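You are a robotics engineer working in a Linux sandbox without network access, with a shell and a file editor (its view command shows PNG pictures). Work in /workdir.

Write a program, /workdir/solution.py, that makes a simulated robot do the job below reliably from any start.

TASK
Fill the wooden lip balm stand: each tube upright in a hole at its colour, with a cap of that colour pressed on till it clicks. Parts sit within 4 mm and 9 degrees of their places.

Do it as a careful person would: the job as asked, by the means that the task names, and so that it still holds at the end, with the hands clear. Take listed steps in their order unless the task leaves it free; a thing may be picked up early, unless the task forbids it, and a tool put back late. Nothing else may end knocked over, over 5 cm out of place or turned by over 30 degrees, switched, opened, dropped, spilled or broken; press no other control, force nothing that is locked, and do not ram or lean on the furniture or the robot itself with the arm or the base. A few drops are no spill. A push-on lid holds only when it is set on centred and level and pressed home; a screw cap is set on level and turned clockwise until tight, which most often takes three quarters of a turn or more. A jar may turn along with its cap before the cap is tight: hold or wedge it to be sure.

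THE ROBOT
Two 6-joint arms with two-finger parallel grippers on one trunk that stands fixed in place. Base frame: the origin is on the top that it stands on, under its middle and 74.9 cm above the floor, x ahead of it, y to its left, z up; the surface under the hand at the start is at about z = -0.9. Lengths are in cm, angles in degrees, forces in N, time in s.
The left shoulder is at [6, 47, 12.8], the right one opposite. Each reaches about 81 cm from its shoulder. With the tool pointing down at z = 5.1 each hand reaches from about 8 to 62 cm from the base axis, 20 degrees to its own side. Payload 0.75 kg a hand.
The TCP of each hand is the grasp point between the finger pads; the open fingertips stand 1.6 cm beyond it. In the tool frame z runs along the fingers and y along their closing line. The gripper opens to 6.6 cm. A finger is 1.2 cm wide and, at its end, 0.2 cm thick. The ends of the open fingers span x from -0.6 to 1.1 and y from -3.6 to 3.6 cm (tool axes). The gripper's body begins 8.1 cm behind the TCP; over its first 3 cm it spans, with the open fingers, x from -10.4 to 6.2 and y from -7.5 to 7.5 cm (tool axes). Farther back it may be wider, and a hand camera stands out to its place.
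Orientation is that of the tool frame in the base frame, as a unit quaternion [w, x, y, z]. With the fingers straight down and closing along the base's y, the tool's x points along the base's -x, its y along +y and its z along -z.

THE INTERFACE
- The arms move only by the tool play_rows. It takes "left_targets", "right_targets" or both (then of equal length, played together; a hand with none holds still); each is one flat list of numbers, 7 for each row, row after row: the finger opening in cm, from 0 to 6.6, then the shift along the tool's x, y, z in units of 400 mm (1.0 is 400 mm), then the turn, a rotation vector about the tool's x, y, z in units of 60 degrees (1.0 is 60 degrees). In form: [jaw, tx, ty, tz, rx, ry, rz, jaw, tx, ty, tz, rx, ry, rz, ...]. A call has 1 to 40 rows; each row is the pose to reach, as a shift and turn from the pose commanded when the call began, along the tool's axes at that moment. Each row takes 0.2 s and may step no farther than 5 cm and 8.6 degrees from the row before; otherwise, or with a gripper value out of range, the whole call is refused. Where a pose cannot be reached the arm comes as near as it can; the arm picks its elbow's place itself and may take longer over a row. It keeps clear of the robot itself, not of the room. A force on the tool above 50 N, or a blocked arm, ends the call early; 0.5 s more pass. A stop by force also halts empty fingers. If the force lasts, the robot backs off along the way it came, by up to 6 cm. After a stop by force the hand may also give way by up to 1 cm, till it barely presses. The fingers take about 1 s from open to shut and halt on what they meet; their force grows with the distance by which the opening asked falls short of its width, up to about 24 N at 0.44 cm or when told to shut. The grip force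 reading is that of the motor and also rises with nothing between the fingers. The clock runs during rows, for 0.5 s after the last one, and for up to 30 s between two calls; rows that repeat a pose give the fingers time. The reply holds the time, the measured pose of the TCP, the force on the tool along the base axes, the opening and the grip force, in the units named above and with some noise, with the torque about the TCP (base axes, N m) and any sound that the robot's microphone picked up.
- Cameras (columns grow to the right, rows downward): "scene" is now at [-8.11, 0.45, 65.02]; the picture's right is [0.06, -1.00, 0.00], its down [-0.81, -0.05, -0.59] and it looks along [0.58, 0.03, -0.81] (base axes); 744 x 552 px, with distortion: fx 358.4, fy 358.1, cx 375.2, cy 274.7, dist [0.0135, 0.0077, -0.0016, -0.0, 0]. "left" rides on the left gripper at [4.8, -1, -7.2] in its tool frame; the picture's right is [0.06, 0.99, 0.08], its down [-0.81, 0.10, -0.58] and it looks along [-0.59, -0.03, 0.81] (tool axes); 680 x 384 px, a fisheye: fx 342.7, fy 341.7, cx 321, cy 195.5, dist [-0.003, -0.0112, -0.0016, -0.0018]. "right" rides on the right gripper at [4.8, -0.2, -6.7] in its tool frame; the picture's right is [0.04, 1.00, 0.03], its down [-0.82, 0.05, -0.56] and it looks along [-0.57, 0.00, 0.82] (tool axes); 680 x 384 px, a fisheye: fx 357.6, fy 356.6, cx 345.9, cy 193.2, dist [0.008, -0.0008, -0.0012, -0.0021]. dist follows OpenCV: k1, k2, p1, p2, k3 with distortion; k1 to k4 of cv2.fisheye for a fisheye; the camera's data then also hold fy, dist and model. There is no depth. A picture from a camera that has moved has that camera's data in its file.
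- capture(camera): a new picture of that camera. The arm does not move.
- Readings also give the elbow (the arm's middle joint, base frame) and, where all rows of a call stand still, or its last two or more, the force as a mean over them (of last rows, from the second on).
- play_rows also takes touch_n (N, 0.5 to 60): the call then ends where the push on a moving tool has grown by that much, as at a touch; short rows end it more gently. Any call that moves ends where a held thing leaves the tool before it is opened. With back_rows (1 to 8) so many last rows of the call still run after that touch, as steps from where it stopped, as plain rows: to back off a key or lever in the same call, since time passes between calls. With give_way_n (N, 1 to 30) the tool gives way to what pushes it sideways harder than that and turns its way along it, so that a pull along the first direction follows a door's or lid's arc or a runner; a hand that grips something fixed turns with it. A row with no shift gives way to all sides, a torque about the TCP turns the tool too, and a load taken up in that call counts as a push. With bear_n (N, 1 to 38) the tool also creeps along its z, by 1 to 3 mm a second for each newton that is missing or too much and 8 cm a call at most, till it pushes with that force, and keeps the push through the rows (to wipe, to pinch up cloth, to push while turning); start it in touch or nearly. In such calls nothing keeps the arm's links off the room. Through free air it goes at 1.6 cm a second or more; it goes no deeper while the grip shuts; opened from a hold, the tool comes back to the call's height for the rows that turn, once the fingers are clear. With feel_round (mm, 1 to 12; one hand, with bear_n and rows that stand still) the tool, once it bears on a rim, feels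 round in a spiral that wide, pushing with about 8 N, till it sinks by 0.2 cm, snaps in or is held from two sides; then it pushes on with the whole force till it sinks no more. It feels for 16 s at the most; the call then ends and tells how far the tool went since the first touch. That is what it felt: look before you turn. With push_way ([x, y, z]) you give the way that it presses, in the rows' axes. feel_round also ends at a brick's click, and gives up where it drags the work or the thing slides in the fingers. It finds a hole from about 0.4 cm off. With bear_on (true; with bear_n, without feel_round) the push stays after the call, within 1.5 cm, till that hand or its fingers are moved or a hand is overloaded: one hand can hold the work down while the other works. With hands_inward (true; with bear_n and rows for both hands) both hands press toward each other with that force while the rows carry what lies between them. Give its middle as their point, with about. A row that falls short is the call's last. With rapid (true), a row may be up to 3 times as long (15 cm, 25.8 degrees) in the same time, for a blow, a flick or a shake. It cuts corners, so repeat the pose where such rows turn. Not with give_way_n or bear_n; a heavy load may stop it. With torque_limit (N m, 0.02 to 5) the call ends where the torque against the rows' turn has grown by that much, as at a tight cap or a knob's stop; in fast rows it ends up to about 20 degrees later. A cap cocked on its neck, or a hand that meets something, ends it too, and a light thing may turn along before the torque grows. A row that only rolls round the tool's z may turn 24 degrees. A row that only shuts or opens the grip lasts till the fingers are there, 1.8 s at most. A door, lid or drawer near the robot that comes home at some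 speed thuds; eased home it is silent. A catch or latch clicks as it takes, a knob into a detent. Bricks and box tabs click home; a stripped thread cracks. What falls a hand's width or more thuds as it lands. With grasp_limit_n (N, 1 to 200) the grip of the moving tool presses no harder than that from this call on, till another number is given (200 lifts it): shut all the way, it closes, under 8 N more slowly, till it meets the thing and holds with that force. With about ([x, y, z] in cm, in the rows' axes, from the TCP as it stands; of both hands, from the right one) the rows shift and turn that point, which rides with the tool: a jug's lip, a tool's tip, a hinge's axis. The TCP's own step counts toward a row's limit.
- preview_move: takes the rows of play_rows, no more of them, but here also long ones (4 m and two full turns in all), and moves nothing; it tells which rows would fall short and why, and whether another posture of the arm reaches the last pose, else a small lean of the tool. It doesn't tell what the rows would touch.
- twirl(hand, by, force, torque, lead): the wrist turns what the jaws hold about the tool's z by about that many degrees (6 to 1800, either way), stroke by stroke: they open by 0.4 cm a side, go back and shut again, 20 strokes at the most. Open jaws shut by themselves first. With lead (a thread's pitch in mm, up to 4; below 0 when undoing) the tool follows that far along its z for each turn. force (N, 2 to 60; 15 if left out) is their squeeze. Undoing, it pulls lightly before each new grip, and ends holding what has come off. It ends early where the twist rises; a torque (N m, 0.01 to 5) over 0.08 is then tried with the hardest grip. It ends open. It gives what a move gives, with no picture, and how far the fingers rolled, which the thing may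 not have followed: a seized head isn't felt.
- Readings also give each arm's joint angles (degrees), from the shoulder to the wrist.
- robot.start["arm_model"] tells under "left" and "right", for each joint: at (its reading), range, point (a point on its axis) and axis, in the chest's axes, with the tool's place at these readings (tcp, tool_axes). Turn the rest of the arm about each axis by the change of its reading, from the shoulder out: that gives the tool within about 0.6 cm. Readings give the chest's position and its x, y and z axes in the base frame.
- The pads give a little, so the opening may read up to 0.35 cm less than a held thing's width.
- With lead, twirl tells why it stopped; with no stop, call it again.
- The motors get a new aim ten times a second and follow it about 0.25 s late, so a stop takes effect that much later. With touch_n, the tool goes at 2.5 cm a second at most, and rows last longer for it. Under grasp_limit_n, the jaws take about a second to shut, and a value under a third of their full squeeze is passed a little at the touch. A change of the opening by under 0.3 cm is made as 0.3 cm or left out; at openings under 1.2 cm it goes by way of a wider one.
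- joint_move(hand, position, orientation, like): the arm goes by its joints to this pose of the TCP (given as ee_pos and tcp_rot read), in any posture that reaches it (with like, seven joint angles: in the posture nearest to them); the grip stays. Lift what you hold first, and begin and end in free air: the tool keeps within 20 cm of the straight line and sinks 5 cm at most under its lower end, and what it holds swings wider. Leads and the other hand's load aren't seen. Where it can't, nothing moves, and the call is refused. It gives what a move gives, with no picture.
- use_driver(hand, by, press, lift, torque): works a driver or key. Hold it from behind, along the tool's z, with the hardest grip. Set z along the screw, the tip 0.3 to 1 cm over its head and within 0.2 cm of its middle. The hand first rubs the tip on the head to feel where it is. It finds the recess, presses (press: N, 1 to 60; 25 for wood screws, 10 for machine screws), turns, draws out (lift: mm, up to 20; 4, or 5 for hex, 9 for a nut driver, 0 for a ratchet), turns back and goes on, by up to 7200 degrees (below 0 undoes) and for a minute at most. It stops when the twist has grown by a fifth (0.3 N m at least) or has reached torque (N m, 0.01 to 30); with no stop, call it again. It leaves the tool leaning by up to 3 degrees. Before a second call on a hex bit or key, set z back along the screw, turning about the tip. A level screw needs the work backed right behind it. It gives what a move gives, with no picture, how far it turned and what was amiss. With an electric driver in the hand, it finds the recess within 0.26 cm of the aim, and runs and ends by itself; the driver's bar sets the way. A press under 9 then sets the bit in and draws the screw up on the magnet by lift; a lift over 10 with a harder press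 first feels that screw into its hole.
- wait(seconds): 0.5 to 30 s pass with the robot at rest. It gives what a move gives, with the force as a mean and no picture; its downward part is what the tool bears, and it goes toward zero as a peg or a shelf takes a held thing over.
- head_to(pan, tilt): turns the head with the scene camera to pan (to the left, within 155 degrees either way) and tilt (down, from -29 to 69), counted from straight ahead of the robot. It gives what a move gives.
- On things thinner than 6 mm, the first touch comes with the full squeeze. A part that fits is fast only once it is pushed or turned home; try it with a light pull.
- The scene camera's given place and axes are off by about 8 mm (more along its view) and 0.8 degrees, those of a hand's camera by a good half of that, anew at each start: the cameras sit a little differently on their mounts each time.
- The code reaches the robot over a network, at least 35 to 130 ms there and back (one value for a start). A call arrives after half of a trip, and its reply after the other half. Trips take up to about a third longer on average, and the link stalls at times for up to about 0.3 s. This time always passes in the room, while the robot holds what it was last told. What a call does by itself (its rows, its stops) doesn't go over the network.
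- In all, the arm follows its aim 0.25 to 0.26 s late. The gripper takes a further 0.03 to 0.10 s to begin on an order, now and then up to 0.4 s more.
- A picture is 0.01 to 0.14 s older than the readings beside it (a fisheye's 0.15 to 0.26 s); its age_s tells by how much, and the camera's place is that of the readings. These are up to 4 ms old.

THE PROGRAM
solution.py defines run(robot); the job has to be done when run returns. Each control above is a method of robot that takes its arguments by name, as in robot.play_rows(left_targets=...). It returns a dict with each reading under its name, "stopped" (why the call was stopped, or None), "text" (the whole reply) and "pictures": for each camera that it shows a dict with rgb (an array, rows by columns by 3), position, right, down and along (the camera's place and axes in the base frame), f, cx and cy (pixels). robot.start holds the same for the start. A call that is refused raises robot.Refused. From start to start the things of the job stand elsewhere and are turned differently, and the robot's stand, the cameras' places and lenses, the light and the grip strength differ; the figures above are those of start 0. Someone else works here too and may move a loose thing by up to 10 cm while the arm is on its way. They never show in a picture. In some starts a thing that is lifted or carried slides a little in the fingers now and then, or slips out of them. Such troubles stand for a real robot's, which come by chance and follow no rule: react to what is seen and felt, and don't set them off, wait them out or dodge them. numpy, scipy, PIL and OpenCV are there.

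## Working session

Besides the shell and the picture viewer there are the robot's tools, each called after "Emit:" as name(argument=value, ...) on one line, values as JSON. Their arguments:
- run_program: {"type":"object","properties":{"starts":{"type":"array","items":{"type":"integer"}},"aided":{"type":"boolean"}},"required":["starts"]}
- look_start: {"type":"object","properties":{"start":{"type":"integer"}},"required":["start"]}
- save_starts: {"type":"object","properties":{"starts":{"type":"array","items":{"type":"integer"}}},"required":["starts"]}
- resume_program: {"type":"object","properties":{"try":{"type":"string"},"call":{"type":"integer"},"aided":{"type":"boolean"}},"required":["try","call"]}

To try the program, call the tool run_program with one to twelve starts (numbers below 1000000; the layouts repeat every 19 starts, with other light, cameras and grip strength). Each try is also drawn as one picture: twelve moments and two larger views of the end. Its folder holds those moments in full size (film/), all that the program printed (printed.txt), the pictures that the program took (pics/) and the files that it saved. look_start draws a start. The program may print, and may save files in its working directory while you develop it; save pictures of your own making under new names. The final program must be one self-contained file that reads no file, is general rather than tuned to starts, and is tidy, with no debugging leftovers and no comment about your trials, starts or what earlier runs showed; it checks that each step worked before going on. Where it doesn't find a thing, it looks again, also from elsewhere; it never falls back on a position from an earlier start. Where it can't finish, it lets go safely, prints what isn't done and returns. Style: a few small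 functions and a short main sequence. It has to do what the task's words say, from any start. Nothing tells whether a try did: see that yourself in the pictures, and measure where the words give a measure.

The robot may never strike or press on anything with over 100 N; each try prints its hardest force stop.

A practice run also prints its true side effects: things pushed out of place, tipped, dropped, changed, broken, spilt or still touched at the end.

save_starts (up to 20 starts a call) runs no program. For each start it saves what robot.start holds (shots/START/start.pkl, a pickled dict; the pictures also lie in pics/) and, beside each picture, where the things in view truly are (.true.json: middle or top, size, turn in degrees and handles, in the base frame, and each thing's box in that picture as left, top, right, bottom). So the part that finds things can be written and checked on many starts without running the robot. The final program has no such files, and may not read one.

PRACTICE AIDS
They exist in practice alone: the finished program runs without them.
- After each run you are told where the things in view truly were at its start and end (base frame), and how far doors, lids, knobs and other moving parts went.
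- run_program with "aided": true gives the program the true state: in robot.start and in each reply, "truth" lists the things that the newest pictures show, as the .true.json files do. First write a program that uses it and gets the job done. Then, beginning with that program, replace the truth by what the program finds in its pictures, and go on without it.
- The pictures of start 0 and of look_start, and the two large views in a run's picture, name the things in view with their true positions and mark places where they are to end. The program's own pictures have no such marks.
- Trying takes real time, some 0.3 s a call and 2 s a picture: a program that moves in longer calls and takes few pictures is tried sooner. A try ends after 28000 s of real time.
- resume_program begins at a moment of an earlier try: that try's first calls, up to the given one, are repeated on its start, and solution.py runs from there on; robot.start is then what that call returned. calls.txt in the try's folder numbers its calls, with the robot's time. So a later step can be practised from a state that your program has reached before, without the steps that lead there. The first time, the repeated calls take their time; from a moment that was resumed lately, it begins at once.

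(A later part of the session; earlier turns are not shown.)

```bash
cd /workdir && cat src/g_plan.py
```

```text
# ---------------------------------------------------------------- choosing a grip

# A hold is the fingers' lean against a part's axis, and their distance from its top.
HOLDS = {"tube": np.array([[lean, depth] for lean in range(-175, 180, 10) for depth in (2.1, 3.1, 4.2, 5.2)]),
         "cap": np.array([[lean, 0.9 - 0.42 * np.cos(np.radians(lean))] for lean in range(-180, 180, 5)])}
# At these leans the hand's camera sees the seat, and the fingers can press.
SEAT_LEANS = {"tube": (15, 45), "cap": (15, 40)}
BODY = np.vstack([cloud(np.linspace(-10.4, 6.2, 12), (-3, -1, 1, 3), (-8.1, -11)), cloud((3.6, 5, 6.2), (-2, 0, 2), -7),
                  cloud((-3, 0, 3), np.linspace(-7.5, 7.5, 11), (-8.1, -11)), cloud((-5, 0, 5), (-4, 0, 4), (-15, -19, -23))])
TRUNK_ROOM = 8

# The tool's pose in a part's frame for picking it up, its pose for putting it down, and where the part then is.
Plan = namedtuple("Plan", "pick put goal")


@cache
def gripper_points(opening):
    """Points on the gripper's body, and round the room that its fingers need to close on a part."""
    fingers = np.array([finger_corners(width, side) for width in (min(opening, 1.7), opening + 0.5) for side in (-1, 1)])
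    ribs = np.linspace(fingers[:, :4], 1.25 * fingers[:, 4:] - 0.25 * fingers[:, :4], 16)
    return np.vstack([np.linspace(ribs[:, :, :2], ribs[:, :, 2:], 4).reshape(-1, 3), BODY])


def grip_on(heading, lean, depth):
    axes = tool_axes(heading, lean)
    return frame(axes, -depth * UP - axes @ (TIP - (0.6 if 0 <= lean <= 35 else 0.3) * UP))


GRIPS = {kind: np.array([[grip_on(heading, *hold) for heading in HEADINGS] for hold in holds]) for kind, holds in HOLDS.items()}


def clearances(stand, points, others):
    """How near some points come to each block and to the other parts."""
    return np.r_[stand.distances(points + 0.3 * UP).min(0), cdist(points, others).min(initial=9) - RADIUS["cap"]]


def crowding(stand, points, others):
    room = clearances(stand, points, others)
    return np.exp(-room / 0.35).sum() if room.min() > 0.05 else np.inf


def trouble(hand, pose, opening, others):
    """How strained and how cramped the hand is in a pose; infinite if it cannot be there."""
    strain = max(hand.arm.strain(pose), hand.arm.strain(hand.aloft(pose)))
    if strain > 1 or pose[0, 3] < TRUNK_ROOM:
        return np.inf
    return strain + crowding(hand.stand, apply(pose, gripper_points(opening)), others)


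def blocking(stand, point, eye, others):
    """How much is in the way from a point to an eye, from 0 to 1."""
    return min(crowding(stand, point + np.outer(np.arange(1.5, 12, 0.5), unit(eye - point)), others), 1)


def view_poses(hand, point, others, failures):
    """Poses from which the hand's camera has a clear view of a point, each from another side."""
    options, poses = [], []
    for heading, lean, distance in cloud(range(-180, 180, 20), (-28, -15, 0, 15, 25), (16, 21)):
        axes = tool_axes(heading, lean)
        back = -axes @ hand.mount[:3, 2]
        pose = frame(axes, point + distance * back - axes @ hand.mount[:3, 3])
        cost = trouble(hand, shifted(pose, -2 * UP), WIDE, others) + 1.5 * blocking(hand.stand, point, point + back, others)
        options.append((cost + distance / 25 + abs(lean - 5) / 100 + 0.3 * min(failures, 2) * np.random.random(), back, pose))
    for _ in range(3):
        cost, taken, pose = min(options, key=lambda option: option[0])
        poses += [pose] * bool(cost < np.inf)
        options = [(cost + 3 * max(back @ taken - 0.5, 0), back, pose) for cost, back, pose in options]
    return sorted(poses, key=lambda pose: hand.arm.angles(pose)[5])


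def handling(hand, kind, pose, others, wanted=True, opening=NARROW):
    """The trouble of each wanted grip, by hold and heading, on a part in a pose."""
    tools = pose @ GRIPS[kind]
    steep = (tools[..., 2, 2] < -0.5) & (abs(tools[..., 2, 1]) < 0.55) & np.reshape(wanted, (-1, 1))
    costs = np.full(steep.shape, np.inf)
    costs[steep] = [trouble(hand, tool, opening, others) + 3 * tool[2, 1] ** 2 for tool in tools[steep]]
    return costs


def seating(hand, kind, goal, others):
    """The trouble of each grip for setting a part into the stand; the hand had best come from its own side."""
    (leans, depths), (least, most) = HOLDS[kind].T, SEAT_LEANS[kind]
    costs = handling(hand, kind, goal, others, (least <= leans) & (leans <= most) & (depths < 3.5))
    return costs + (((leans - 20) / 60) ** 2 + depths / 2)[:, None] + (wrap(np.add(HEADINGS, 60 * hand.sign)) / 120) ** 2


def rest_spots(hand, others):
    """The two roomiest places on the hand's side of the board."""
    spots = hand.stand.point(cloud((-2, 4, 11, 14), np.multiply((20, 26, 32), hand.sign), -STAND_HEIGHT))
    room = np.minimum(cdist(spots[:, :2], others[:, :2]).min(1, initial=6), hand.stand.distances(spots)[:, :2].min(1))
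    return spots[np.argsort(-room, kind="stable")[:2]]


def choose_plan(hand, part, goal, others, failures):
    """The next move that brings a part toward its goal; None if it cannot be gripped.

    Where one grip won't do, the part rests on the board in between: upright, lying or on its head.
    After failures the grip is to have more room, and its choice is left more to chance.
    """
    picks = handling(hand, part.kind, part.pose, others, opening=NARROW + 0.4 * (failures % 3))
    picks += min(failures, 2) * np.random.random(picks.shape)
    goals, puts = [goal], [seating(hand, part.kind, goal, others[norm(others[:, :2] - goal[:2, 3]) > 1])]
    for ways in ([UP], LEVEL_WAYS[::2], [-UP], []):
        totals = np.min(puts, axis=2) + picks.min(1)
        if totals.min() < np.inf:
            best, hold = np.unravel_index(totals.argmin(), totals.shape)
            grips = GRIPS[part.kind][hold]
            return Plan(grips[picks[hold].argmin()], goals[best] @ grips[puts[best][hold].argmin()], goals[best])
        onward = np.min(puts, axis=(0, 2))
        for spot, way in product(rest_spots(hand, others), ways if picks.min() < np.inf else []):
            half = LENGTH[part.kind] / 2 if way[2] else RADIUS[part.kind]
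            goals.append(centred(part, axes_along(way), spot + half * part.size * UP).pose)
            costs = handling(hand, part.kind, goals[-1], others)
            puts.append(costs + (costs.min(1) + onward).min())
    return None


def detours(stand, start, end):
    """Evenly spaced points along each of the ways between two places, straight or round the tray and the stand."""
    (_, first, _), (_, last, _) = stand.within([start, end])
    for out, back in product((-7.5, 6.5), repeat=2):
        corners = stand.point([[out, first, 0], [out, 12.3, 0], [back, 12.3, 0], [back, last, 0]])
        for used in product((False, True), repeat=4):
            way = np.vstack([start, corners[list(used)], end]) * [1, 1, 0]
            run = np.r_[0, norm(np.diff(way, axis=0)).cumsum()]
            yield np.column_stack([np.interp(np.linspace(0, run[-1], int(run[-1] / 1.8) + 2), run, axis) for axis in way.T])


def carrying_poses(hand, held, goal, others):
    """A way for a held part that keeps it low and, as far as the arm's reach allows, away from the standing tubes."""
    stand, point = hand.stand, middle(held)
    start, end, angles = apply(hand.pose(), point), apply(goal, point), [hand.arm.angles(pose) for pose in (hand.pose(), goal)]
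    tall = others[(others[:, 2] > stand.place[2] + 2) & (norm((others - end)[:, :2]) > 1.5)] * [1, 1, 0]
    body = np.vstack([gripper_points(NARROW), hull(held, 0)])
    for way in sorted(detours(stand, start, end), key=lambda way: len(way) + 10 * (cdist(way, tall) < 3.4).any(1).sum()):
        turns = [Arm.axes(*share) for share in np.linspace(*angles, len(way))]
        for height in np.arange(max(start[2], end[2]), stand.place[2] + 10, 0.5):
            poses = [frame(axes, place + height * UP - axes @ point) for axes, place in zip(turns, way)]
            if max(map(hand.arm.strain, poses)) > 2:
                break
            if all(clearances(stand, apply(pose, body), others).min() > 1.6 for pose in poses):
                return poses + [goal]
    return [hand.aloft(hand.pose()), hand.aloft(goal), goal]


def watch_pose(watcher, work, point, others):
    """A pose from which a hand's camera sees the other hand work at a point, from the side and clear of it."""
    worker = np.vstack([apply(work, gripper_points(AJAR)) + rise * UP for rise in (0, 3, 6, 9)])
    options = []
    for distance, heading in product((12, 14, 16, 19, 23), range(35, 116, 10)):
        axes = tool_axes(-heading * watcher.sign, 45)
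        pose = frame(axes, np.r_[point[:2] - distance * unit(axes[:2, 2]), watcher.stand.place[2] + 9.5])
        if watcher.arm.strain(pose) < 1 and cdist(apply(pose, gripper_points(WIDE)), worker).min() > 3.5:
            blocked = blocking(watcher.stand, point, apply(pose, watcher.mount[:3, 3]), others)
            options.append((blocked + distance / 12 + abs(heading - 45) / 200, pose))
    if not options:
        raise Mishap("there is no room to watch")
    return min(options, key=lambda option: option[0])[1]
```

```bash
cd /workdir && cat src/h_job.py
```

```text
# ---------------------------------------------------------------- fetching a part

def look_around(hand, point, others, failures=0):
    """Pictures of a point from several sides."""
    views = []
    for pose in view_poses(hand, point, others, failures):
        hand.travel(pose, WIDE)
        views.append(screened(hand.look(), hand.stand, point))
    if len(views) < 2:
        raise Mishap("the place is out of reach")
    return views


def come_down(hand, pose, beyond):
    """Lower the fingertips to a pose and beyond it, until they touch. Gives the height that is left."""
    goal = apply(pose, TIP)
    hand.line_up(TIP, np.r_[goal[:2], apply(hand.pose(), TIP)[2] - 1.3])
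    return hand.lower(TIP, goal - beyond * UP, step=0.55)


def carry(hand, held, pose, others):
    hand.move(*carrying_poses(hand, held, pose, others), pace=2)


def let_go(hand):
    hand.relax()
    hand.grip(AJAR)
    hand.move(shifted(hand.pose(), 4.5 * UP), pace=1.2)


def pick_up(hand, part, grip, others):
    """Grip a part after a last, close look and lift it. Gives the part in the tool frame."""
    pose = part.pose @ grip
    opening = AJAR if trouble(hand, pose, AJAR, others) < trouble(hand, pose, NARROW, others) + 0.3 else NARROW
    hand.travel(hand.above(pose, hull(part, 0)[:, 2].max() - apply(pose, TIP)[2] + 1.5), opening)
    part, _, share, evidence = fit_parts([screened(hand.look(), hand.stand, middle(part))], [part], [(0.3, 1)], (14, 8, 4, 3))[0]
    TRACE("close", hand.jaw, gap(pose, part.pose @ grip), evidence, round(share, 2))
    if share < 0.33 and evidence < -8:
        raise Mishap("the part has moved")
    if come_down(hand, part.pose @ grip, beyond=0) > 0.6:
        raise Mishap("the fingers are blocked")
    TRACE("down", apply(hand.pose(), TIP) - apply(part.pose @ grip, TIP))
    if abs(hand.grip(0) - 2 * RADIUS[part.kind] * part.size + 0.1) > 0.3:
        hand.grip(NARROW)
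        raise Mishap("the grip missed")
    held = part._replace(pose=np.linalg.inv(hand.pose()) @ part.pose, sunk=False)
    TRACE("gripped", hand.reading("opening"), middle(held), held.pose[:3, 2])
    hand.move(shifted(hand.pose(), 2.5 * UP), pace=0.6)
    return centred(held, axes_along(held.pose[:3, 2] * [1, 0, 1]), middle(held) * [1, 0, 1])


def roll_free(hand, part, others):
    """Lay the closed fingertips on a part that is hemmed in, and draw it toward the open."""
    stand, top = hand.stand, np.r_[middle(part)[:2], middle(part)[2] + RADIUS[part.kind]]
    walls = BLOCKS[:, 1, 2] > stand.within(middle(part))[2] - 0.3

    def room(way):
        points = spine(part, [0.1, 0.3, 0.5, 0.7, 0.9]) + way
        free = min(stand.distances(points)[:, walls].min(), cdist(points, others).min(initial=9) - RADIUS["cap"])
        return free - 0.3 * abs(way @ part.pose[:3, 2])

    way = max(LEVEL_WAYS, key=room)
    poses = [frame(axes, top - axes @ TIP) for axes in (tool_axes(*pair) for pair in product(HEADINGS, range(-30, 41, 10)))]
    costs = [trouble(hand, pose, 0, others) - abs(pose[:3, 0] @ way) for pose in poses]
    if min(costs) == np.inf or np.ptp(hull(part, 0)[:, 2]) > 5:
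        raise Mishap(f"the {part.kind} cannot be reached")
    TRACE("roll", way, min(costs))
    pose = poses[np.argmin(costs)]
    hand.travel(hand.above(pose, 2), opening=0)
    come_down(hand, pose, beyond=0.5)
    hand.play(hand.arm.path(hand.aim, shifted(hand.aim, 2.2 * way + 0.25 * UP), 0.25))


def fetch(hand, rough, kind, goal, others, failures):
    """Get a part into the hand so that it can go to its goal, turning it over on the board if need be."""
    for _ in range(7):
        part = recognise(look_around(hand, middle(rough), others, failures), rough, hand.stand)
        if part.kind != kind:
            raise Mishap(f"that is no {kind}")
        plan = choose_plan(hand, part, goal, others, failures)
        if plan is None:
            roll_free(hand, part, others)
            rough = part
            continue
        TRACE("plan", round(tilt_of(part.pose[:3, 2])), "to", round(tilt_of(plan.goal[:3, 2])), hand.stand.within(plan.goal[:3, 3]), "lean", round(tilt_of(-plan.pick[:3, 2])), hand.arm.angles(part.pose @ plan.pick).round(), hand.arm.angles(plan.put).round())
        held = pick_up(hand, part, plan.pick, others)
        if plan.goal is goal:
            return held, plan.put
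        carry(hand, held, hand.above(plan.put, 1.5), others)
        come_down(hand, plan.put, beyond=1.5)
        let_go(hand)
        rough = held._replace(pose=plan.goal)
    raise Mishap(f"the {kind} does not come upright")


# ---------------------------------------------------------------- seating a part

def sight(hand, watcher, held, seat):
    """Measure the held part, in the tool frame, and its seat with both hands' cameras."""
    views = [screened(view, hand.stand, spine(seat, 0) + UP) for view in (hand.look(), watcher.look().hide(hand.fingers()))]
    tool, steps = hand.pose(), np.arange(-1.8, 1.9, 0.12)
    part = held._replace(pose=tool @ held.pose)
    doubts = [(0.25, 4), (0.12, 1) if seat.kind == "tube" else (0.05, 0.1)]
    seen, target = fit_parts(views, [part, seat], doubts, (10, 6, 4, 3))
    if seen.share < 0.7:
        slid = [centred(part, turn(angle * tool[:3, 1]) @ part.pose[:3, :3], middle(part)) for angle in range(-42, 43, 6)]
        for guess in likeliest(views, slid, cloud(steps, 0, steps) @ tool[:3, :3].T)[:3]:
            other = fit_parts(views, [guess, seat], doubts, (10, 6, 4, 3))
            TRACE("other", seen.evidence, other[0].evidence)
            seen, target = other if other[0].evidence > seen.evidence + 12 else (seen, target)
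    TRACE("sight", spine(seen.part, 1) - spine(target.part, 0), local(tool, spine(seen.part, 1)) - spine(held, 1), np.degrees(seen.part.pose[:2, 2]), seen.shown, target.shown, round(seen.share, 2), round(target.share, 2))
    if seen.shown.min() < 0.15 or seen.share < 0.45 or target.shown.max() < 0.3:
        raise Mishap(f"the {held.kind} or its seat cannot be made out")
    return seen.part._replace(pose=np.linalg.inv(tool) @ seen.part.pose), target.part


def over(hand, held, seat, axes, height):
    """The tool's pose, near these axes, from which a part's foot comes down this far and enters its seat upright."""
    foot, axes = spine(held, 1), turn(np.degrees(np.cross(axes @ held.pose[:3, 2], UP))) @ axes
    pose = hand.above(frame(axes, spine(seat, 0) - 0.7 * UP - axes @ foot), height + 0.7, foot)
    if hand.arm.strain(pose) > 1.5 or hand.stand.distances(apply(pose, BODY))[:, 0].min() < 5:
        raise Mishap(f"the {held.kind} has turned too far in the fingers")
    return pose


def mate(hand, watcher, held, seat, axes):
    """Line the held part up with its seat and lower it nearly home."""
    for _ in range(5):
        held, seat = sight(hand, watcher, held, seat)
        start = over(hand, held, seat, axes, 1.3)
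        if norm(gap(hand.pose(), start)[3:]) > 3 or norm(gap(hand.pose(), start)[:2]) > 0.7:
            hand.move(start, pace=0.6)
        hand.lower(spine(held, 1), spine(seat, 0) + 0.55 * UP, step=0.5)
        held, seat = sight(hand, watcher, held, seat)
        foot, mouth, depth = spine(held, 1), spine(seat, 0), OVERLAP[held.kind] * held.size
        hand.line_up(foot, mouth)
        TRACE("lined", apply(hand.pose(), foot) - mouth)
        entered = hand.lower(foot, mouth - 0.5 * UP, step=0.25) < 0.1
        if entered and hand.lower(foot, mouth - (depth - 0.15) * UP, step=0.5) < depth - 0.8 or hand.clicked:
            return
        TRACE("stalled", apply(hand.pose(), foot) - mouth, hand.reading("contact_force"))
        hand.move(over(hand, held, seat, axes, 1.3), pace=0.5)
    raise Mishap(f"the {held.kind} does not go in")


def press(hand, most):
    """Press down harder and harder until the cap clicks or the fingers slide."""
    start = hand.read()
    with suppress(Mishap):
        for force in range(6, most + 1, 4):
            if hand.clicked or start[2, 3] - hand.read()[2, 3] > 0.7:
                break
            hand.push(start, force)
            TRACE("press", force, hand.reading("contact_force"), gap(start, hand.read())[:3], hand.clicked)


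def press_top(hand, cap, others):
    """Press a cap home with the closed fingertips on its top."""
    corner = TIP + [0.35, 0, 0]
    poses = [frame(axes, spine(cap, 0) - axes @ corner) for axes in (tool_axes(*pair) for pair in product(HEADINGS, (5, 15, 25)))]
    pose = min(poses, key=lambda pose: trouble(hand, shifted(pose, UP), 0, others) + pose[2, 2])
    hand.travel(hand.above(pose, 1.5), opening=0)
    if come_down(hand, pose, beyond=0.8) < 0.2:
        raise Mishap("the fingertips missed the cap")
    press(hand, 42)
    hand.relax()


def seated(views, part):
    """The part as the views show it in its place; None if it isn't there."""
    seen = fit_parts(views, [part], [(0.15, 2)], (8, 5, 3))[0]
    step = gap(part.pose, seen.part.pose)
    TRACE("seated", step, seen.shown, round(seen.share, 2))
    return seen.part if seen.share > 0.6 and norm(step[:3]) < 0.45 and norm(step[3:5]) < 8 else None


# ---------------------------------------------------------------- the job

# Where the left hand looks from: its place from the stand's middle, its heading and its lean.
STAND_VIEWS = (([-8, 5, 17], 0, 0), ([-6, 6, 9], -45, 20), ([1, 10, 9], -85, 25), ([-2, 22, 13], -80, 15))
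SEARCH_VIEWS = (([-2, 4, 13], 180, -20), ([-2, 14, 15], -140, -10), ([-7, 10, 12], -80, 0), ([0, 28, 19], 0, 0))
PARKED = ([-5, 27, 20], -45, 10)
ROUNDS, ATTEMPTS = 3, 5


def station(hand, place, heading, lean):
    return frame(tool_axes(heading * hand.sign, lean), hand.stand.place[:3] + np.multiply(place, [1, hand.sign, 1]))


def park(hand):
    hand.travel(station(hand, *PARKED))


def calibrate(hand):
    """Learn where a hand and its camera truly are from its views of the stand."""
    seen = 0
    for where in 2 * STAND_VIEWS:
        hand.move(station(hand, *where))
        if seen or hand.find_mount():
            seen += hand.look(search=not seen).stand_edges >= ENOUGH_EDGES
        if seen == len(STAND_VIEWS):
            return park(hand)
    raise Mishap(f"the {hand.side} hand's camera does not find the stand")


class Bench:
    """The robot with what it knows of its work."""

    def __init__(self, robot):
        self.robot, self.white = robot, white_of(robot.start["pictures"]["scene"]["rgb"])
        self.camera_error, self.visited, self.unsure, self.clicked = np.zeros(6), [], set(), set()
        self.stand = self.find_stand()
        left, right = self.hands = [Hand(robot, side, self.stand) for side in ("left", "right")]
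        park(left)
        calibrate(right)
        calibrate(left)
        view, outline = self.scene(), placed(stand_pose(self.stand.place), self.stand.outline)
        self.camera_error = fit_edges([view], lambda _, step: (outline, nudge(view.pose, step)),
                                      np.zeros(6), spread(1.5, 1, 1.5, 0.6, 0.6, 0.6), (4, 3, 2)).values
        self.survey()
        self.caps = [middle(part) for part in self.loose if part.kind == "cap" and self.stand.distances(middle(part))[1] > 5]

    def scene(self):
        view = View(self.robot.capture(camera="scene")["pictures"]["scene"], self.white)
        view.pose = nudge(view.pose, self.camera_error)
        return view

    def find_stand(self):
        for pan, tilt in ((0, 60), (15, 50), (-15, 50), (0, 55)):
            view = self.scene()
            stand = Stand(view)
            if stand.locate(view, size_doubt=0.04) > 3 * ENOUGH_EDGES:
                return stand
            self.robot.head_to(pan=pan, tilt=tilt)
        raise Mishap("the stand is not in sight")

    def survey(self):
        self.overview = self.scene()
        if self.stand.locate(self.overview) < ENOUGH_EDGES:
            raise Mishap("the stand is not in sight")
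        self.loose = spot_parts([self.overview], self.stand)
        TRACE("loose", "".join(p.colour[0].upper() if p.kind == "tube" else p.colour[0] for p in self.loose), self.stand.place)

    def search(self):
        """The loose parts as the scene camera and both hands, from several places, see them."""
        views = [self.overview]
        for hand in self.hands:
            for where in SEARCH_VIEWS:
                hand.travel(station(hand, *where), WIDE)
                views.append(hand.look())
            park(hand)
        return spot_parts(views, self.stand)

    def visits(self, kind, part):
        return sum(norm(middle(part) - point) < 2 and wanted == (kind, part.colour) for wanted, point in self.visited)

    def find(self, kind, colour):
        """The loose part that is most likely of this kind and colour. What has fallen onto the stand is taken first."""
        def rank(part):
            x, y, _ = self.stand.within(middle(part))
            astray = kind == "tube" and any(norm(middle(part) - cap) < 1 for cap in self.caps)
            return self.visits(kind, part) + 0.3 * (part.kind != kind) + 9 * astray - 0.6 * (abs(x) < 6 and abs(y) < 11)

        due = sum(label == colour and (kind, hole) not in self.stand.parts for hole, label in enumerate(self.stand.colours))
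        parts = [part for part in self.loose if part.colour == colour]
        if sum(rank(part) < 1.35 for part in parts) < due:
            parts += [part for part in self.search() if part.colour == colour]
        if not parts:
            raise Mishap(f"no loose {colour} {kind} is in sight")
        found = min(parts, key=rank)
        TRACE("found", found.kind, self.stand.within(middle(found)), [round(float(rank(p)), 1) for p in parts])
        self.visited.append(((kind, colour), middle(found)))
        # A fallen tube may have been spotted as several caps.
        reach = 3.5 if (kind, found.kind) == ("tube", "cap") else 1.5
        self.loose = [part for part in self.loose if part.colour != colour or norm(middle(part) - middle(found)) > reach]
        return found

    def others(self):
        """Points along the axes of all parts but the one last found."""
        return np.reshape([spine(part, np.linspace(0.08, 0.9, 7) if part.kind == "tube" else np.linspace(0.25, 0.5, 7))
                           for part in self.loose + list(self.stand.parts.values())], (-1, 3))

    def nearest(self, part, failures=0):
        """The two hands, first the one on a part's side; on the stand they take turns after two failures each."""
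        y = self.stand.within(middle(part))[1]
        return self.hands[::1 if (y > 0) != (abs(y) < 7 and failures % 4 > 1) else -1]


def places(stand, kind, hole):
    """The seat of a hole's tube or cap, and that part as it is to sit there."""
    seat = stand.parts["tube", hole] if kind == "cap" else Part("hole", "", frame(np.eye(3), stand.point(HOLES[hole])), stand.size)
    top = spine(seat, 0) + (LENGTH[kind] - OVERLAP[kind]) * stand.size * UP
    return seat, Part(kind, stand.colours[hole], frame(np.eye(3), top), stand.size)


def bring(bench, kind, hole):
    """Fetch a tube or a cap and set it in its place. Gives the part as it is then seen there, or None."""
    seat, goal = places(bench.stand, kind, hole)
    rough = bench.find(kind, goal.colour)
    failures, others = bench.visits(kind, rough) - 1, bench.others()
    hand, watcher = bench.nearest(rough, failures)
    held, put = fetch(hand, rough, kind, goal.pose, others, failures)
    bench.unsure.add((kind, hole))
    carry(hand, held, over(hand, held, seat, put[:3, :3], 1.7), others)
    watcher.travel(watch_pose(watcher, put, spine(seat, 0), others), WIDE)
    mate(hand, watcher, held, seat, put[:3, :3])
    if kind == "cap":
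        press(hand, 34)
    let_go(hand)
    return seated([screened(view, bench.stand, spine(goal, 0)) for view in (watcher.look(), hand.look())], goal)


def inspect(bench, kind, hole):
    """See whether a part has got to its place after all, and press a cap that has not clicked. Gives the part, or None."""
    _, goal = places(bench.stand, kind, hole)
    hand, others = bench.nearest(goal)[0], bench.others()
    part = seated(look_around(hand, spine(goal, 0.2), others), goal)
    if part is None:
        bench.unsure.discard((kind, hole))
    elif kind == "cap" and hole not in bench.clicked:
        press_top(hand, part, others)
    return part


def withdraw(bench, hand):
    """Set down what the hand still holds, and park it."""
    if hand.holds():
        others = bench.others()
        spot = rest_spots(hand, others)[0] + 3.5 * UP
        poses = [frame(axes, spot - axes @ TIP) for axes in turn(np.outer(HEADINGS, UP)) @ hand.pose()[:3, :3]]
        pose = min(poses, key=lambda pose: trouble(hand, pose, AJAR, others))
        hand.travel(hand.above(pose, 3))
        come_down(hand, pose, beyond=3.3)
        let_go(hand)
    park(hand)


def clear_hands(bench):
    for hand in sorted(bench.hands, key=Hand.holds):
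        for _ in range(3):
            with suppress(Mishap):
                withdraw(bench, hand)
                break


def attempt(bench, kind, hole):
    """One attempt to get a tube or a cap into its place. It counts if the part is seen there, and a cap has clicked."""
    TRACE("=====", kind, hole)
    try:
        bench.survey()
        part = (inspect if (kind, hole) in bench.unsure else bring)(bench, kind, hole)
    except Mishap as mishap:
        print(f"{kind} {hole + 1}: {mishap}")
        part = None
    clear_hands(bench)
    for hand in bench.hands:
        if hand.clicked and kind == "cap":
            bench.clicked.add(hole)
        hand.clicked = False
    if part and (kind == "tube" or hole in bench.clicked):
        bench.stand.parts[kind, hole] = part


def run(robot):
    try:
        bench = Bench(robot)
    except Mishap as mishap:
        print(f"Nothing is done: {mishap}.")
        return
    stand = bench.stand
    for kind, _, hole, _ in product(("tube", "cap"), range(ROUNDS), range(8), range(ATTEMPTS)):
        if (kind, hole) not in stand.parts and (kind == "tube" or ("tube", hole) in stand.parts):
            attempt(bench, kind, hole)
    missing = [f"{kind} {hole + 1}" for kind, hole in product(("tube", "cap"), range(8)) if (kind, hole) not in stand.parts]
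    print("Not done: " + ", ".join(missing) if missing else "All eight tubes are in the stand and capped.")
```

```bash
cd /workdir && cat dev/t34.py dev/e12.py dev/rec.py dev/wrap.py dev/core.py dev/views.py dev/sum.py
```

```text
exec(open('/workdir/dev/core.py').read())
r=Replay('012_start0'); p=r.start['pictures']['scene']; v=View(p,white_of(p['rgb'])); st=Stand(v); print(st.locate(v,.04),st.place)
H=[Hand(r,s,st) for s in('left','right')]; rng=np.random.default_rng(1)
b=Bench.__new__(Bench); b.stand=st; b.hands=H
TR=[[x,y,.35] for y in (17.75,22.5,27.3,32.1) for x in(-3.35,2.45)]
mk=lambda kind,p,way=UP: centred(Part(kind,'rose',None,st.size),axes_along(np.array(way,float)),st.point(p))
def fill(nt,nc):
    st.parts={}
    for k,n in(('tube',nt),('cap',nc)):
        for h in range(n): st.parts[k,h]=places(st,k,h)[1]
def chain(p,hole,f=0):
    hand=b.nearest(p,f)[0]; others=b.others(); out=[]; goal=places(st,p.kind,hole)[1].pose
    for _ in range(6):
        t0=time.time(); plan=choose_plan(hand,p,goal,others,f)
        if plan is None: out.append('NONE'); break
        pk=p.pose@plan.pick; tl=lambda T: round(np.degrees(np.arcsin(-T[2,0])))
        out.append(f"[{tl(pk)} r{round(np.degrees(np.arcsin(pk[2,1])))} c{trouble(hand,pk,NARROW,others):.1f}>{tl(plan.put)} c{trouble(hand,plan.put,NARROW,others[norm(others[:,:2]-goal[:2,3])>1]):.1f} {'seat' if plan.goal is goal else round(tilt_of(plan.goal[:3,2]))} {time.time()-t0:.0f}s]")
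        if plan.goal is goal: break
        p=p._replace(pose=plan.goal)
    return ' '.join(out)
if __name__=='__main__':
    for h in range(8):
        fill(h,0); b.loose=[mk('tube',q) for k,q in enumerate(TR) if k!=h]; print('tube',h,chain(mk('tube',TR[h]),h))
    for h in range(8):
        fill(8,h); b.loose=[]; print('cap',h,chain(mk('cap',[rng.uniform(-8,14),rng.uniform(-36,-12),-2.3]),h))
    for y in (11,11.6,12.1,12.6,13.2,13.8,14.3):
        fill(3,0); b.loose=[mk('tube',q) for q in TR[:5]]; print('gap',y,chain(mk('tube',[0,y,-2.45],[1,0,0]),3))

# dev harness: half of the parts are dropped once, at a random moment of lift or travel
_main=run; _pick=pick_up; _mate=mate
def run(robot):
    global pick_up,mate
    rng=np.random.default_rng(int(abs(robot.start['left_ee_pos'][0])*1000)); S=dict(n=None,hand=None,fresh=True); play=robot.play_rows
    def pick_up(hand,*a):
        held=_pick(hand,*a)
        if S['fresh'] and rng.random()<.5: S.update(n=int(rng.integers(0,21)),hand=hand)
        S['fresh']=False
        return held
    def mate(*a):
        _mate(*a); S['fresh']=True
    def rows(**kw):
        k=list(kw)[0]
        if S['n'] is None or not k.startswith(S['hand'].side): return play(**kw)
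        R=np.reshape(kw[k],(-1,7)); n=S['n']
        if R[0,0]>0: S['n']=None; return play(**kw)
        if n>=len(R): S['n']-=len(R); return play(**kw)
        R=np.vstack([R,R[-1],R[-1]])[:min(n+3,40)]; R[n:,0]=2.3; S['n']=None; S['hand'].jaw=2.3; TRACE('event',n)
        return dict(play(**{k:R.ravel().tolist()}),stopped='X')
    robot.play_rows=rows
    _main(robot)
import pickle as _pk
class _Log:
    def __init__(s): s.f=open('log.pks','wb'); s.n=0
    def __len__(s): return s.n
    def append(s,x): _pk.dump(x,s.f); s.f.flush(); s.n+=1
class Rec:
    """dev: records every call"""
    def __init__(s,r): s._r=r; s.start=r.start; s.Refused=r.Refused; s.log=_Log(); s.log.append(('start',{},s._c(r.start)))
    def _c(s,o):
        d={k:v for k,v in o.items() if k!='pictures'}; d['pictures']={c:dict(p,rgb=cv2.imencode('.png',p['rgb'])[1]) for c,p in o.get('pictures',{}).items()}; return d
    def __getattr__(s,n):
        def f(**kw):
            o=getattr(s._r,n)(**kw); s.log.append((n,kw,s._c(o))); return o
        return f
    def save(s): pass
np.set_printoptions(precision=2,suppress=True,linewidth=200)

_run=run; _R=[None]; _T=[]
def TRACE(*a): a[0]=="spot" or _T.append(' '.join(str(x) for x in (len(_R[0].log)-1 if not hasattr(type(_R[0]),'dec') else _R[0].i,)+a))
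_print=print
def print(*a):
    TRACE('!!',*a)
    if not str(a[0]).endswith('X') and (sum('!!' in t and not t.endswith('X') for t in _T)<7 or 'done' in a[0] or 'All' in a[0]): _print(*a)
_V=[]
def _hook(cls,name):
    import sys
    f=getattr(cls,name)
    def w(self,*a,**k):
        v=f(self,*a,**k); st=getattr(self,'stand',None)
        if st: _V.append(dict(i=len(_R[0].log)-1,side=getattr(self,'side','scene'),by=sys._getframe(1).f_code.co_name,pose=v.pose.copy(),hidden=np.packbits(v.hidden>0),place=st.place.copy(),parts={k:tuple(p) for k,p in st.parts.items()},mount=getattr(self,'mount',None),edges=getattr(v,'stand_edges',0),errors=getattr(self,'errors',0)))
        return v
    setattr(cls,name,w)
_hook(Hand,'look'); _hook(Bench,'scene')
def run(robot):
    robot=_R[0]=Rec(robot); np.random.seed(0)
    try: _run(robot)
    finally:
        if not hasattr(type(robot),'dec'): open('trace.txt','w').write('\n'.join(_T)+'\n'); _pk.dump(_V,open('views.pkl','wb'))
        robot.save()
import glob,pickle,json,sys,time
for f in sorted(glob.glob('/workdir/src/*.py')): exec(compile(open(f).read(),f,'exec'))
np.set_printoptions(precision=2,suppress=True,linewidth=220)
def draw(view,outline,pose,matched=None,sc=2,im=None):
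    if im is None: im=cv2.resize(view.rgb.astype(np.uint8),None,fx=sc,fy=sc,interpolation=cv2.INTER_CUBIC)[...,::-1].copy()
    for i,q in enumerate(view.project(outline.points,pose)):
        if abs(q).max()<5000: cv2.circle(im,tuple(np.round((q+.5)*sc-.5).astype(int).tolist()),1,(255,255,0) if matched is None or matched[i] else (0,0,255),-1)
    return im
def tile(ims,cols,out='/workdir/v/a.png'):
    h=max(i.shape[0] for i in ims); w=max(i.shape[1] for i in ims)
    ims=[np.pad(i,((0,h-i.shape[0]),(0,w-i.shape[1]),(0,0))) for i in ims]; ims+=[ims[0]*0]*(-len(ims)%cols)
    cv2.imwrite(out,np.vstack([np.hstack(ims[i:i+cols]) for i in range(0,len(ims),cols)]))
def readpose(s,h):
    q=s[h+'_tcp_rot']; return frame(Rotation.from_quat([*q[1:],q[0]]).as_matrix(),s[h+'_ee_pos'])
def loadlog(run):
    import os
    if os.path.exists(f'/workdir/runs/{run}/log.pkl'): return pickle.load(open(f'/workdir/runs/{run}/log.pkl','rb'))
    f=open(f'/workdir/runs/{run}/log.pks','rb'); L=[]
    while f.peek(1): L.append(pickle.load(f))
    return L
class Replay:
    class Refused(Exception): pass
    def __init__(s,run): s.log=loadlog(run); s.start=s.dec(s.log[0][2]); s.i=0
    def dec(s,o): return dict(o,pictures={c:dict(p,rgb=p['rgb'] if p['rgb'].ndim==3 else cv2.imdecode(p['rgb'],1)) for c,p in o['pictures'].items()})
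    def __getattr__(s,n):
        def f(**kw):
            s.i+=1; assert s.log[s.i][0]==n,(s.i,n,s.log[s.i][0]); return s.dec(s.log[s.i][2])
        return f
    def save(s): pass
def replay(run,quiet=True):
    """run the try's own program on its log; gives the views it looked at"""
    g={}; exec(open(f'/workdir/runs/{run}/solution.py').read(),g); g['Rec']=lambda r:r; V=[]; r=Replay(run); look=g['Hand'].look
    if quiet: g['print']=lambda *a,**k:None
    def l(self,*a,**k):
        v=look(self,*a,**k); w=View(r.dec(r.log[r.i][2])['pictures'][self.side],self.white); w.pose,w.tool,w.side,w.i,w.hand,w.size=v.pose,self.pose(),self.side,r.i,self,self.stand.size; V.append(w); return v
    g['Hand'].look=l; g['run'](r); return V,r
def plot(x,y,xl=None,yl=None,title='',w=250,h=250,line=False):
    x,y=np.array(x,float),np.array(y,float); xl=xl or (x.min()-1e-6,x.max()+1e-6); yl=yl or (y.min()-1e-6,y.max()+1e-6)
    im=np.full((h,w,3),255,np.uint8); P=lambda a,b:(int(5+(a-xl[0])/(xl[1]-xl[0])*(w-10)),int(h-5-(b-yl[0])/(yl[1]-yl[0])*(h-10)))
    cv2.line(im,P(xl[0],0),P(xl[1],0),(180,)*3); cv2.line(im,P(0,yl[0]),P(0,yl[1]),(180,)*3); cv2.rectangle(im,(0,0),(w-1,h-1),(0,0,0))
    for i,(a,b) in enumerate(zip(x,y)):
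        cv2.circle(im,P(a,b),2,(200,0,0),-1)
        if line and i: cv2.line(im,P(x[i-1],y[i-1]),P(a,b),(200,100,100))
    cv2.putText(im,f'{title} x{xl[0]:.1f}..{xl[1]:.1f} y{yl[0]:.2f}..{yl[1]:.2f}',(3,12),0,.38,(0,0,200)); return im
def fits(run,quiet=True):
    """replay a try; gives its calls of fit_parts as (call, views, parts, doubts, reaches, result)"""
    g={}; exec(open(f'/workdir/runs/{run}/solution.py').read(),g); g['Rec']=lambda r:r; r=Replay(run); fp=g['fit_parts']; out=[]; init=g['View'].__init__
    if quiet: g['print']=lambda *a,**k:None
    def i2(self,p,w): init(self,p,w); self.src=(p,w)
    g['View'].__init__=i2
    def f(views,parts,doubts,reaches):
        o=fp(views,parts,doubts,reaches); out.append((r.i,[(v.src,v.pose.copy(),np.packbits(v.hidden>0)) for v in views],[tuple(p) for p in parts],doubts,reaches,[tuple(p) for p in o[0]])); return o
    g['fit_parts']=f
    try: g['run'](r)
    except AssertionError as e: print('replay diverged',e)
    pickle.dump(out,open(f'/workdir/runs/{run}/fits.pkl','wb')); return out
def getfits(run):
    import os
    f=f'/workdir/runs/{run}/fits.pkl'; return pickle.load(open(f,'rb')) if os.path.exists(f) else fits(run)
def mkview(t):
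    v=View(*t[0]); v.pose=t[1]; v.hidden=np.unpackbits(t[2]).reshape(v.hidden.shape).astype(np.float32); return v
def show(v,parts,W=240,H=400,txt='',gamma=.75):
    O=join([part_outline(p,v.pose[:3,3]) for p in parts]); T,N,ok=v.find_edges(O,v.pose,4); q=v.project(O.points)
    lo,hi=q.min(0).clip(0),q.max(0).clip(0,v.hidden.shape[::-1]); sc=min(W/(hi[0]-lo[0]+16),H/(hi[1]-lo[1]+16)); M=np.array([[sc,0,W/2-sc*(lo[0]+hi[0])/2],[0,sc,H/2-sc*(lo[1]+hi[1])/2]])
    im=255*(v.rgb/255)**gamma; im[...,2]+=40*(v.hidden>0); im=cv2.warpAffine(im.clip(0,255).astype(np.uint8)[...,::-1].copy(),M,(W,H),flags=cv2.INTER_CUBIC)
    for a,b,o in zip(q,T,ok):
        A,B=[tuple((M@[*x,1]).round().astype(int).tolist()) for x in (a,b)]
        if o: cv2.line(im,A,B,(0,255,255),1)
        cv2.circle(im,A,1,(255,255,0) if o else (0,0,255),-1)
    cv2.putText(im,txt,(2,12),0,.45,(0,255,255)); return im
def TRACE(*a): pass
exec(open('/workdir/dev/core.py').read())
class Run:
    def __init__(s,run):
        s.name=run; s.r=r=Replay(run); s.W={c:white_of(p['rgb']) for c,p in r.start['pictures'].items()}; s.st=Stand(View(r.start['pictures']['scene'],s.W['scene'])); s.V=pickle.load(open(f'/workdir/runs/{run}/views.pkl','rb')); s.at={d['i']:d for d in s.V}
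    def view(s,i):
        d=s.at[i]; s.st.place=d['place']; s.st.parts={k:Part(*p) for k,p in d['parts'].items()}
        return mkview(((s.r.dec(s.r.log[i][2])['pictures'][d['side']],s.W[d['side']]),d['pose'],d['hidden']))
    def truth(s,i): return s.r.log[i][2].get('truth')
def crop(v,p,half=55,sc=1):
    q=v.project(p); M=np.array([[sc,0,sc*(half-q[0])],[0,sc,sc*(half-q[1])]]); return cv2.warpAffine((255*(v.rgb/255)**.8).astype(np.uint8)[...,::-1].copy(),M,(int(2*half*sc),)*2,flags=cv2.INTER_CUBIC),M
def strays(R):
    """scene views with the true loose parts (my frame), using the seated tubes for the offset"""
    off=None; out=[]
    for d in R.V[::-1]:
        if d['side']!='scene': continue
        T=[t for t in R.truth(d['i']) if 'balm' in t['name'] and t['name'].split()[-1] in('tube','cap')]; C=np.array([t['centre'] for t in T]); K=np.array([t['name'].split()[-1] for t in T])
        P=[Part(*p) for p in d['parts'].values()]; tubes=[middle(p) for p in P if p.kind=='tube']
        if tubes: D=cdist(tubes,C)+99*(K!='tube'); off=np.median(tubes-C[D.argmin(1)],0)
        free=[dict(t,kind=k,p=c+off) for t,c,k in zip(T,C,K) if not any(p.kind==k and norm(middle(p)-c-off)<1 for p in P)]
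        out.append((d,free))
    return out[::-1]
import sys,glob,re,numpy as np
np.set_printoptions(precision=2,suppress=True,linewidth=200)
num=lambda s:[float(x) for x in re.findall(r'-?\d+\.?\d*(?:e[-+]?\d+)?',s)]
for f in sorted(glob.glob(f'/workdir/runs/{sys.argv[1]}_start*/trace.txt')):
    L=[l.rstrip() for l in open(f)]; W=lambda k:[l for l in L if l.split()[1:2]==[k]]
    ev=[l for l in L if re.search(r'!! .*[^X]$|roll|stalled|other',l) and 'All eight' not in l]
    rec=[num(l)[-1] for l in W('recognise')]; cl=[num(l)[-1] for l in W('close')]; se=np.array([num(l)[1:6]+num(l)[-1:] for l in W('seated')]); si=np.array([num(l)[1:] for l in W('sight')]); gr=np.array([num(l)[1:] for l in W('gripped')])
    pr=[int(a.split()[2])*(1 if 'True' in a else -1) for a,b in zip(L,L[1:]) if ' press ' in a and ' press ' not in b]
    print(f.split('/')[-2],'calls',L[-1].split()[0],'rec',min(rec),'close',min(cl),'gripy',abs(gr[:,2]).max(),'sight',si[:,-6:].min(0),'seated',abs(se[:,:5]).max(0),se[:,5].min(),'press',pr)
    for e in ev[:int(sys.argv[2]) if len(sys.argv)>2 else 12]: print('     ',e[:110])
```

```bash
cd /workdir && cat dev/t21.py dev/t31.py dev/t35.py dev/t28.py dev/ed.py dev/pic.py dev/rows.py; ls runs runs/*| head -80; df -h . ; free -m
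```

```text
exec(open('/workdir/dev/data.py').read())
L=[]
def TRACE(*a): L.append(a)
ims={'tube':[],'cap':[]}; R={}
for n,d,st,V in samples(only=[int(a) for a in sys.argv[1:]]):
    col={22:'lime',46:'rose'}.get(n,d['colour']); t=d['truth']; t0=time.time(); L.clear()
    rough=centred(Part('cap',col,None,st.size),np.eye(3),d['point'])
    try: p=recognise([screened(v,st,d["point"]) for v in V],rough,st)
    except Mishap as m: print(n,d['kind'],m,L); continue
    r=[a for a in L if a[0]=='recognise'][0]; R[n]=tuple(p)
    print(n,d['kind'],'' if p.kind==d['kind'] else 'WRONG',t['tilt'],round(tilt_of(p.pose[:3,2])),round(wrap(heading_of(p.pose[:3,2])-t['yaw'])),'h',round(middle(p)[2]-st.ground(middle(p)),2),r[5],[(float(a[1]),round(float(a[2]),2)) for a in L if a[0]=='hollow' and a[1]>.2],round(time.time()-t0,1))
    row=[]
    for v in V:
        im=show(v,[p],130,130,str(n)); row.append(im)
    ims[d['kind']].append(np.hstack(row))
if ims['tube']: tile(ims['tube'],4)
if ims['cap']: tile(ims['cap'],4,'/workdir/v/b.png')
if len(sys.argv)==1: pickle.dump(R,open('/workdir/dev/recog.pkl','wb'))
exec(open('/workdir/dev/views.py').read())
S=[]
def TRACE(*a):
    if a[0]=='spot': S.append(a[1:])
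ims=[]
for run in sys.argv[1:]:
    R=Run(run); seen=[]
    for d,free in strays(R):
        k=[x['i'] for x in R.V].index(d['i']); group=[d]
        while k+1<len(R.V) and R.V[k+1]['by'] in('sightings','search') and R.V[k+1]['side']!='scene': k+=1; group.append(R.V[k])
        if len(group)<7: continue
        R.view(d['i']); st=R.st
        on=[t for t in free if abs(st.within(t['p'])[0])<6 and abs(st.within(t['p'])[1])<15 and not any(norm(t['p']-s)<.5 for s in seen)]
        if not on: continue
        V=[R.view(g['i']) for g in group]; seen+=[t['p'] for t in on]
        for W in (V[:1],V):
            S.clear(); spot_parts(W,st)
            print(run,d['i'],len(W),[(t['kind'],[(p.colour[0],round(float(s),2),round(float(norm(middle(p)-t['p'])),1)) for p,s in S if norm(middle(p)-t['p'])<(1.5 if t['kind']=='cap' else 3)]) for t in on])
            F=[(p.colour[0],*st.within(middle(p)).round().astype(int).tolist(),round(float(s),2)) for p,s in S if min(norm(middle(p)-t['p']) for t in free)>3.2]
            if F: print('    false',F)
exec(open('/workdir/dev/views.py').read())
import os
for dd in sorted(glob.glob(f'/workdir/runs/{sys.argv[1]}_start*/views.pkl')):
    run=dd.split('/')[-2]; R=Run(run); L=[l.split() for l in open(f'/workdir/runs/{run}/trace.txt')]; out={'tube':[],'cap':[]}
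    sc=[d for d in R.V if d['side']=='scene']; R.view(sc[1]['i']); st=R.st
    for l in L:
        if l[1]=='=====': kind=l[2]
        if l[1]=='event' or 'held' in l:
            i=int(l[0])+(l[1]=='event'); a=[d for d in sc if d['i']<i][-1]; b=([d for d in sc if d['i']>i]+[sc[-1]])[0]
            A,B=[[t for t in R.truth(d['i']) if t['name'].endswith(kind)] for d in (a,b)]
            new=[t for t in B if min(norm(np.subtract(t['centre'],u['centre'])) for u in A)>.5]; n,kw,o=R.r.log[i]; s=list(kw)[0].split('_')[0]; p=np.array(o[s+'_ee_pos'])
            f=lambda x:str(st.within(x).round().astype(int).tolist()).replace(' ','')
            out[kind].append(f"{l[2] if l[1]=='event' else 'N'}:{f(p)}>"+(f"{f(new[0]['centre'])}" if new else 'same' if len(B)==len(A) else 'LOST'))
    for k in out: print(run[4:],k[0],*out[k])
exec(open('/workdir/dev/core.py').read())
import os
for d in sorted(sum([glob.glob(f'/workdir/runs/{p}_start*') for p in sys.argv[1:]],[])):
    r=Replay(os.path.basename(d)); p=r.start['pictures']['scene']; st=Stand(View(p,white_of(p['rgb']))); grips=0; prev={}; out=[]
    for i,(n,kw,o) in enumerate(r.log):
        if n!='play_rows': continue
        s=list(kw)[0].split('_')[0]; jaw=kw[s+'_targets'][-7]
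        if jaw==0 and prev.get(s,1)>0 and o[s+'_opening']>0.8: grips+=1; kind='T' if o[s+'_opening']<1.44*st.size else 'c'
        prev[s]=jaw
        if o['stopped'] and 'force' not in o['stopped']: out.append(f"{kind}{i}{st.within(o[s+'_ee_pos']).round().astype(int).tolist()}".replace(' ',''))
    print(os.path.basename(d),grips,*out)
def sub(f,a,b,cnt=1):
    s=open(f).read(); assert a in s,(f,a); open(f,'w').write(s.replace(a,b,cnt))
def between(f,a,b,new):
    s=open(f).read(); i=s.index(a); j=s.index(b,i) if b else len(s); open(f,'w').write(s[:i]+new+s[j:])
exec(open('/workdir/dev/core.py').read())
# pic.py cols scale run:call,call[@x0,y0,x1,y1] ...
ims=[]
for a in sys.argv[3:]:
    a,_,crop=a.partition('@'); r,c=a.split(':'); R=Replay(r)
    for i in map(int,c.split(',')):
        for cam,p in R.dec(R.log[i][2])['pictures'].items():
            im=p['rgb'][...,::-1]
            if crop: x0,y0,x1,y1=map(int,crop.split(',')); im=im[y0:y1,x0:x1]
            sc=float(sys.argv[2]); im=cv2.resize(im,None,fx=sc,fy=sc,interpolation=cv2.INTER_CUBIC if sc>1 else cv2.INTER_AREA); cv2.putText(im,f'{r} {i} {cam}',(3,14),0,.5,(0,255,255)); ims.append(im)
tile(ims,int(sys.argv[1]))
exec(open('/workdir/dev/core.py').read())
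r=Replay(sys.argv[1])
for i in range(int(sys.argv[2]),int(sys.argv[3])+1):
    n,kw,o=r.log[i]
    if n!='play_rows': print(i,n,kw); continue
    s=list(kw)[0].split('_')[0]; rows=np.reshape(kw[s+'_targets'],(-1,7))
    print(i,s[0],len(rows),np.array(o[s+'_ee_pos']),'F',np.array(o[s+'_contact_force']),'q',np.array(o[s+'_joint angles'])[[0,1,3,4,5,6]],o[s+'_opening'],o['stopped'] or '',*re.findall('heard.*',o['text']))
runs:
002_start0
003_start0
004_start0
005_start2
005_start3
005_start4
006_start0
007_start0
008_start0
009_start0
009_start1
009_start2
009_start3
009_start4
009_start5
010_start0
010_start1
011_start1
011_start19
011_start2
011_start3
011_start6
011_start7
012_start0
012_start20
012_start21
012_start22
012_start23
012_start24
013_start25
013_start26
013_start38
013_start39
013_start40
013_start41
013_start42
013_start43
013_start44
013_start45
014_start57
014_start58
014_start59
014_start60
014_start61
014_start62
014_start63
014_start64
014_start76
014_start77
014_start78
014_start79

runs/002_start0:
calls.txt
film
film.png
log.pkl
pics
printed.txt
solution.py

runs/003_start0:
calls.txt
film
film.png
pics
printed.txt
solution.py

runs/004_start0:
calls.txt
film
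film.png
log.pkl
pics
printed.txt
solution.py

runs/005_start2:
Filesystem      Size  Used Avail Use% Mounted on
/dev/vda        252G   12G   71G  14% /
               total        used        free      shared  buff/cache   available
Mem:            3983         327        3693          13         172        3656
Swap:              0           0           0
```

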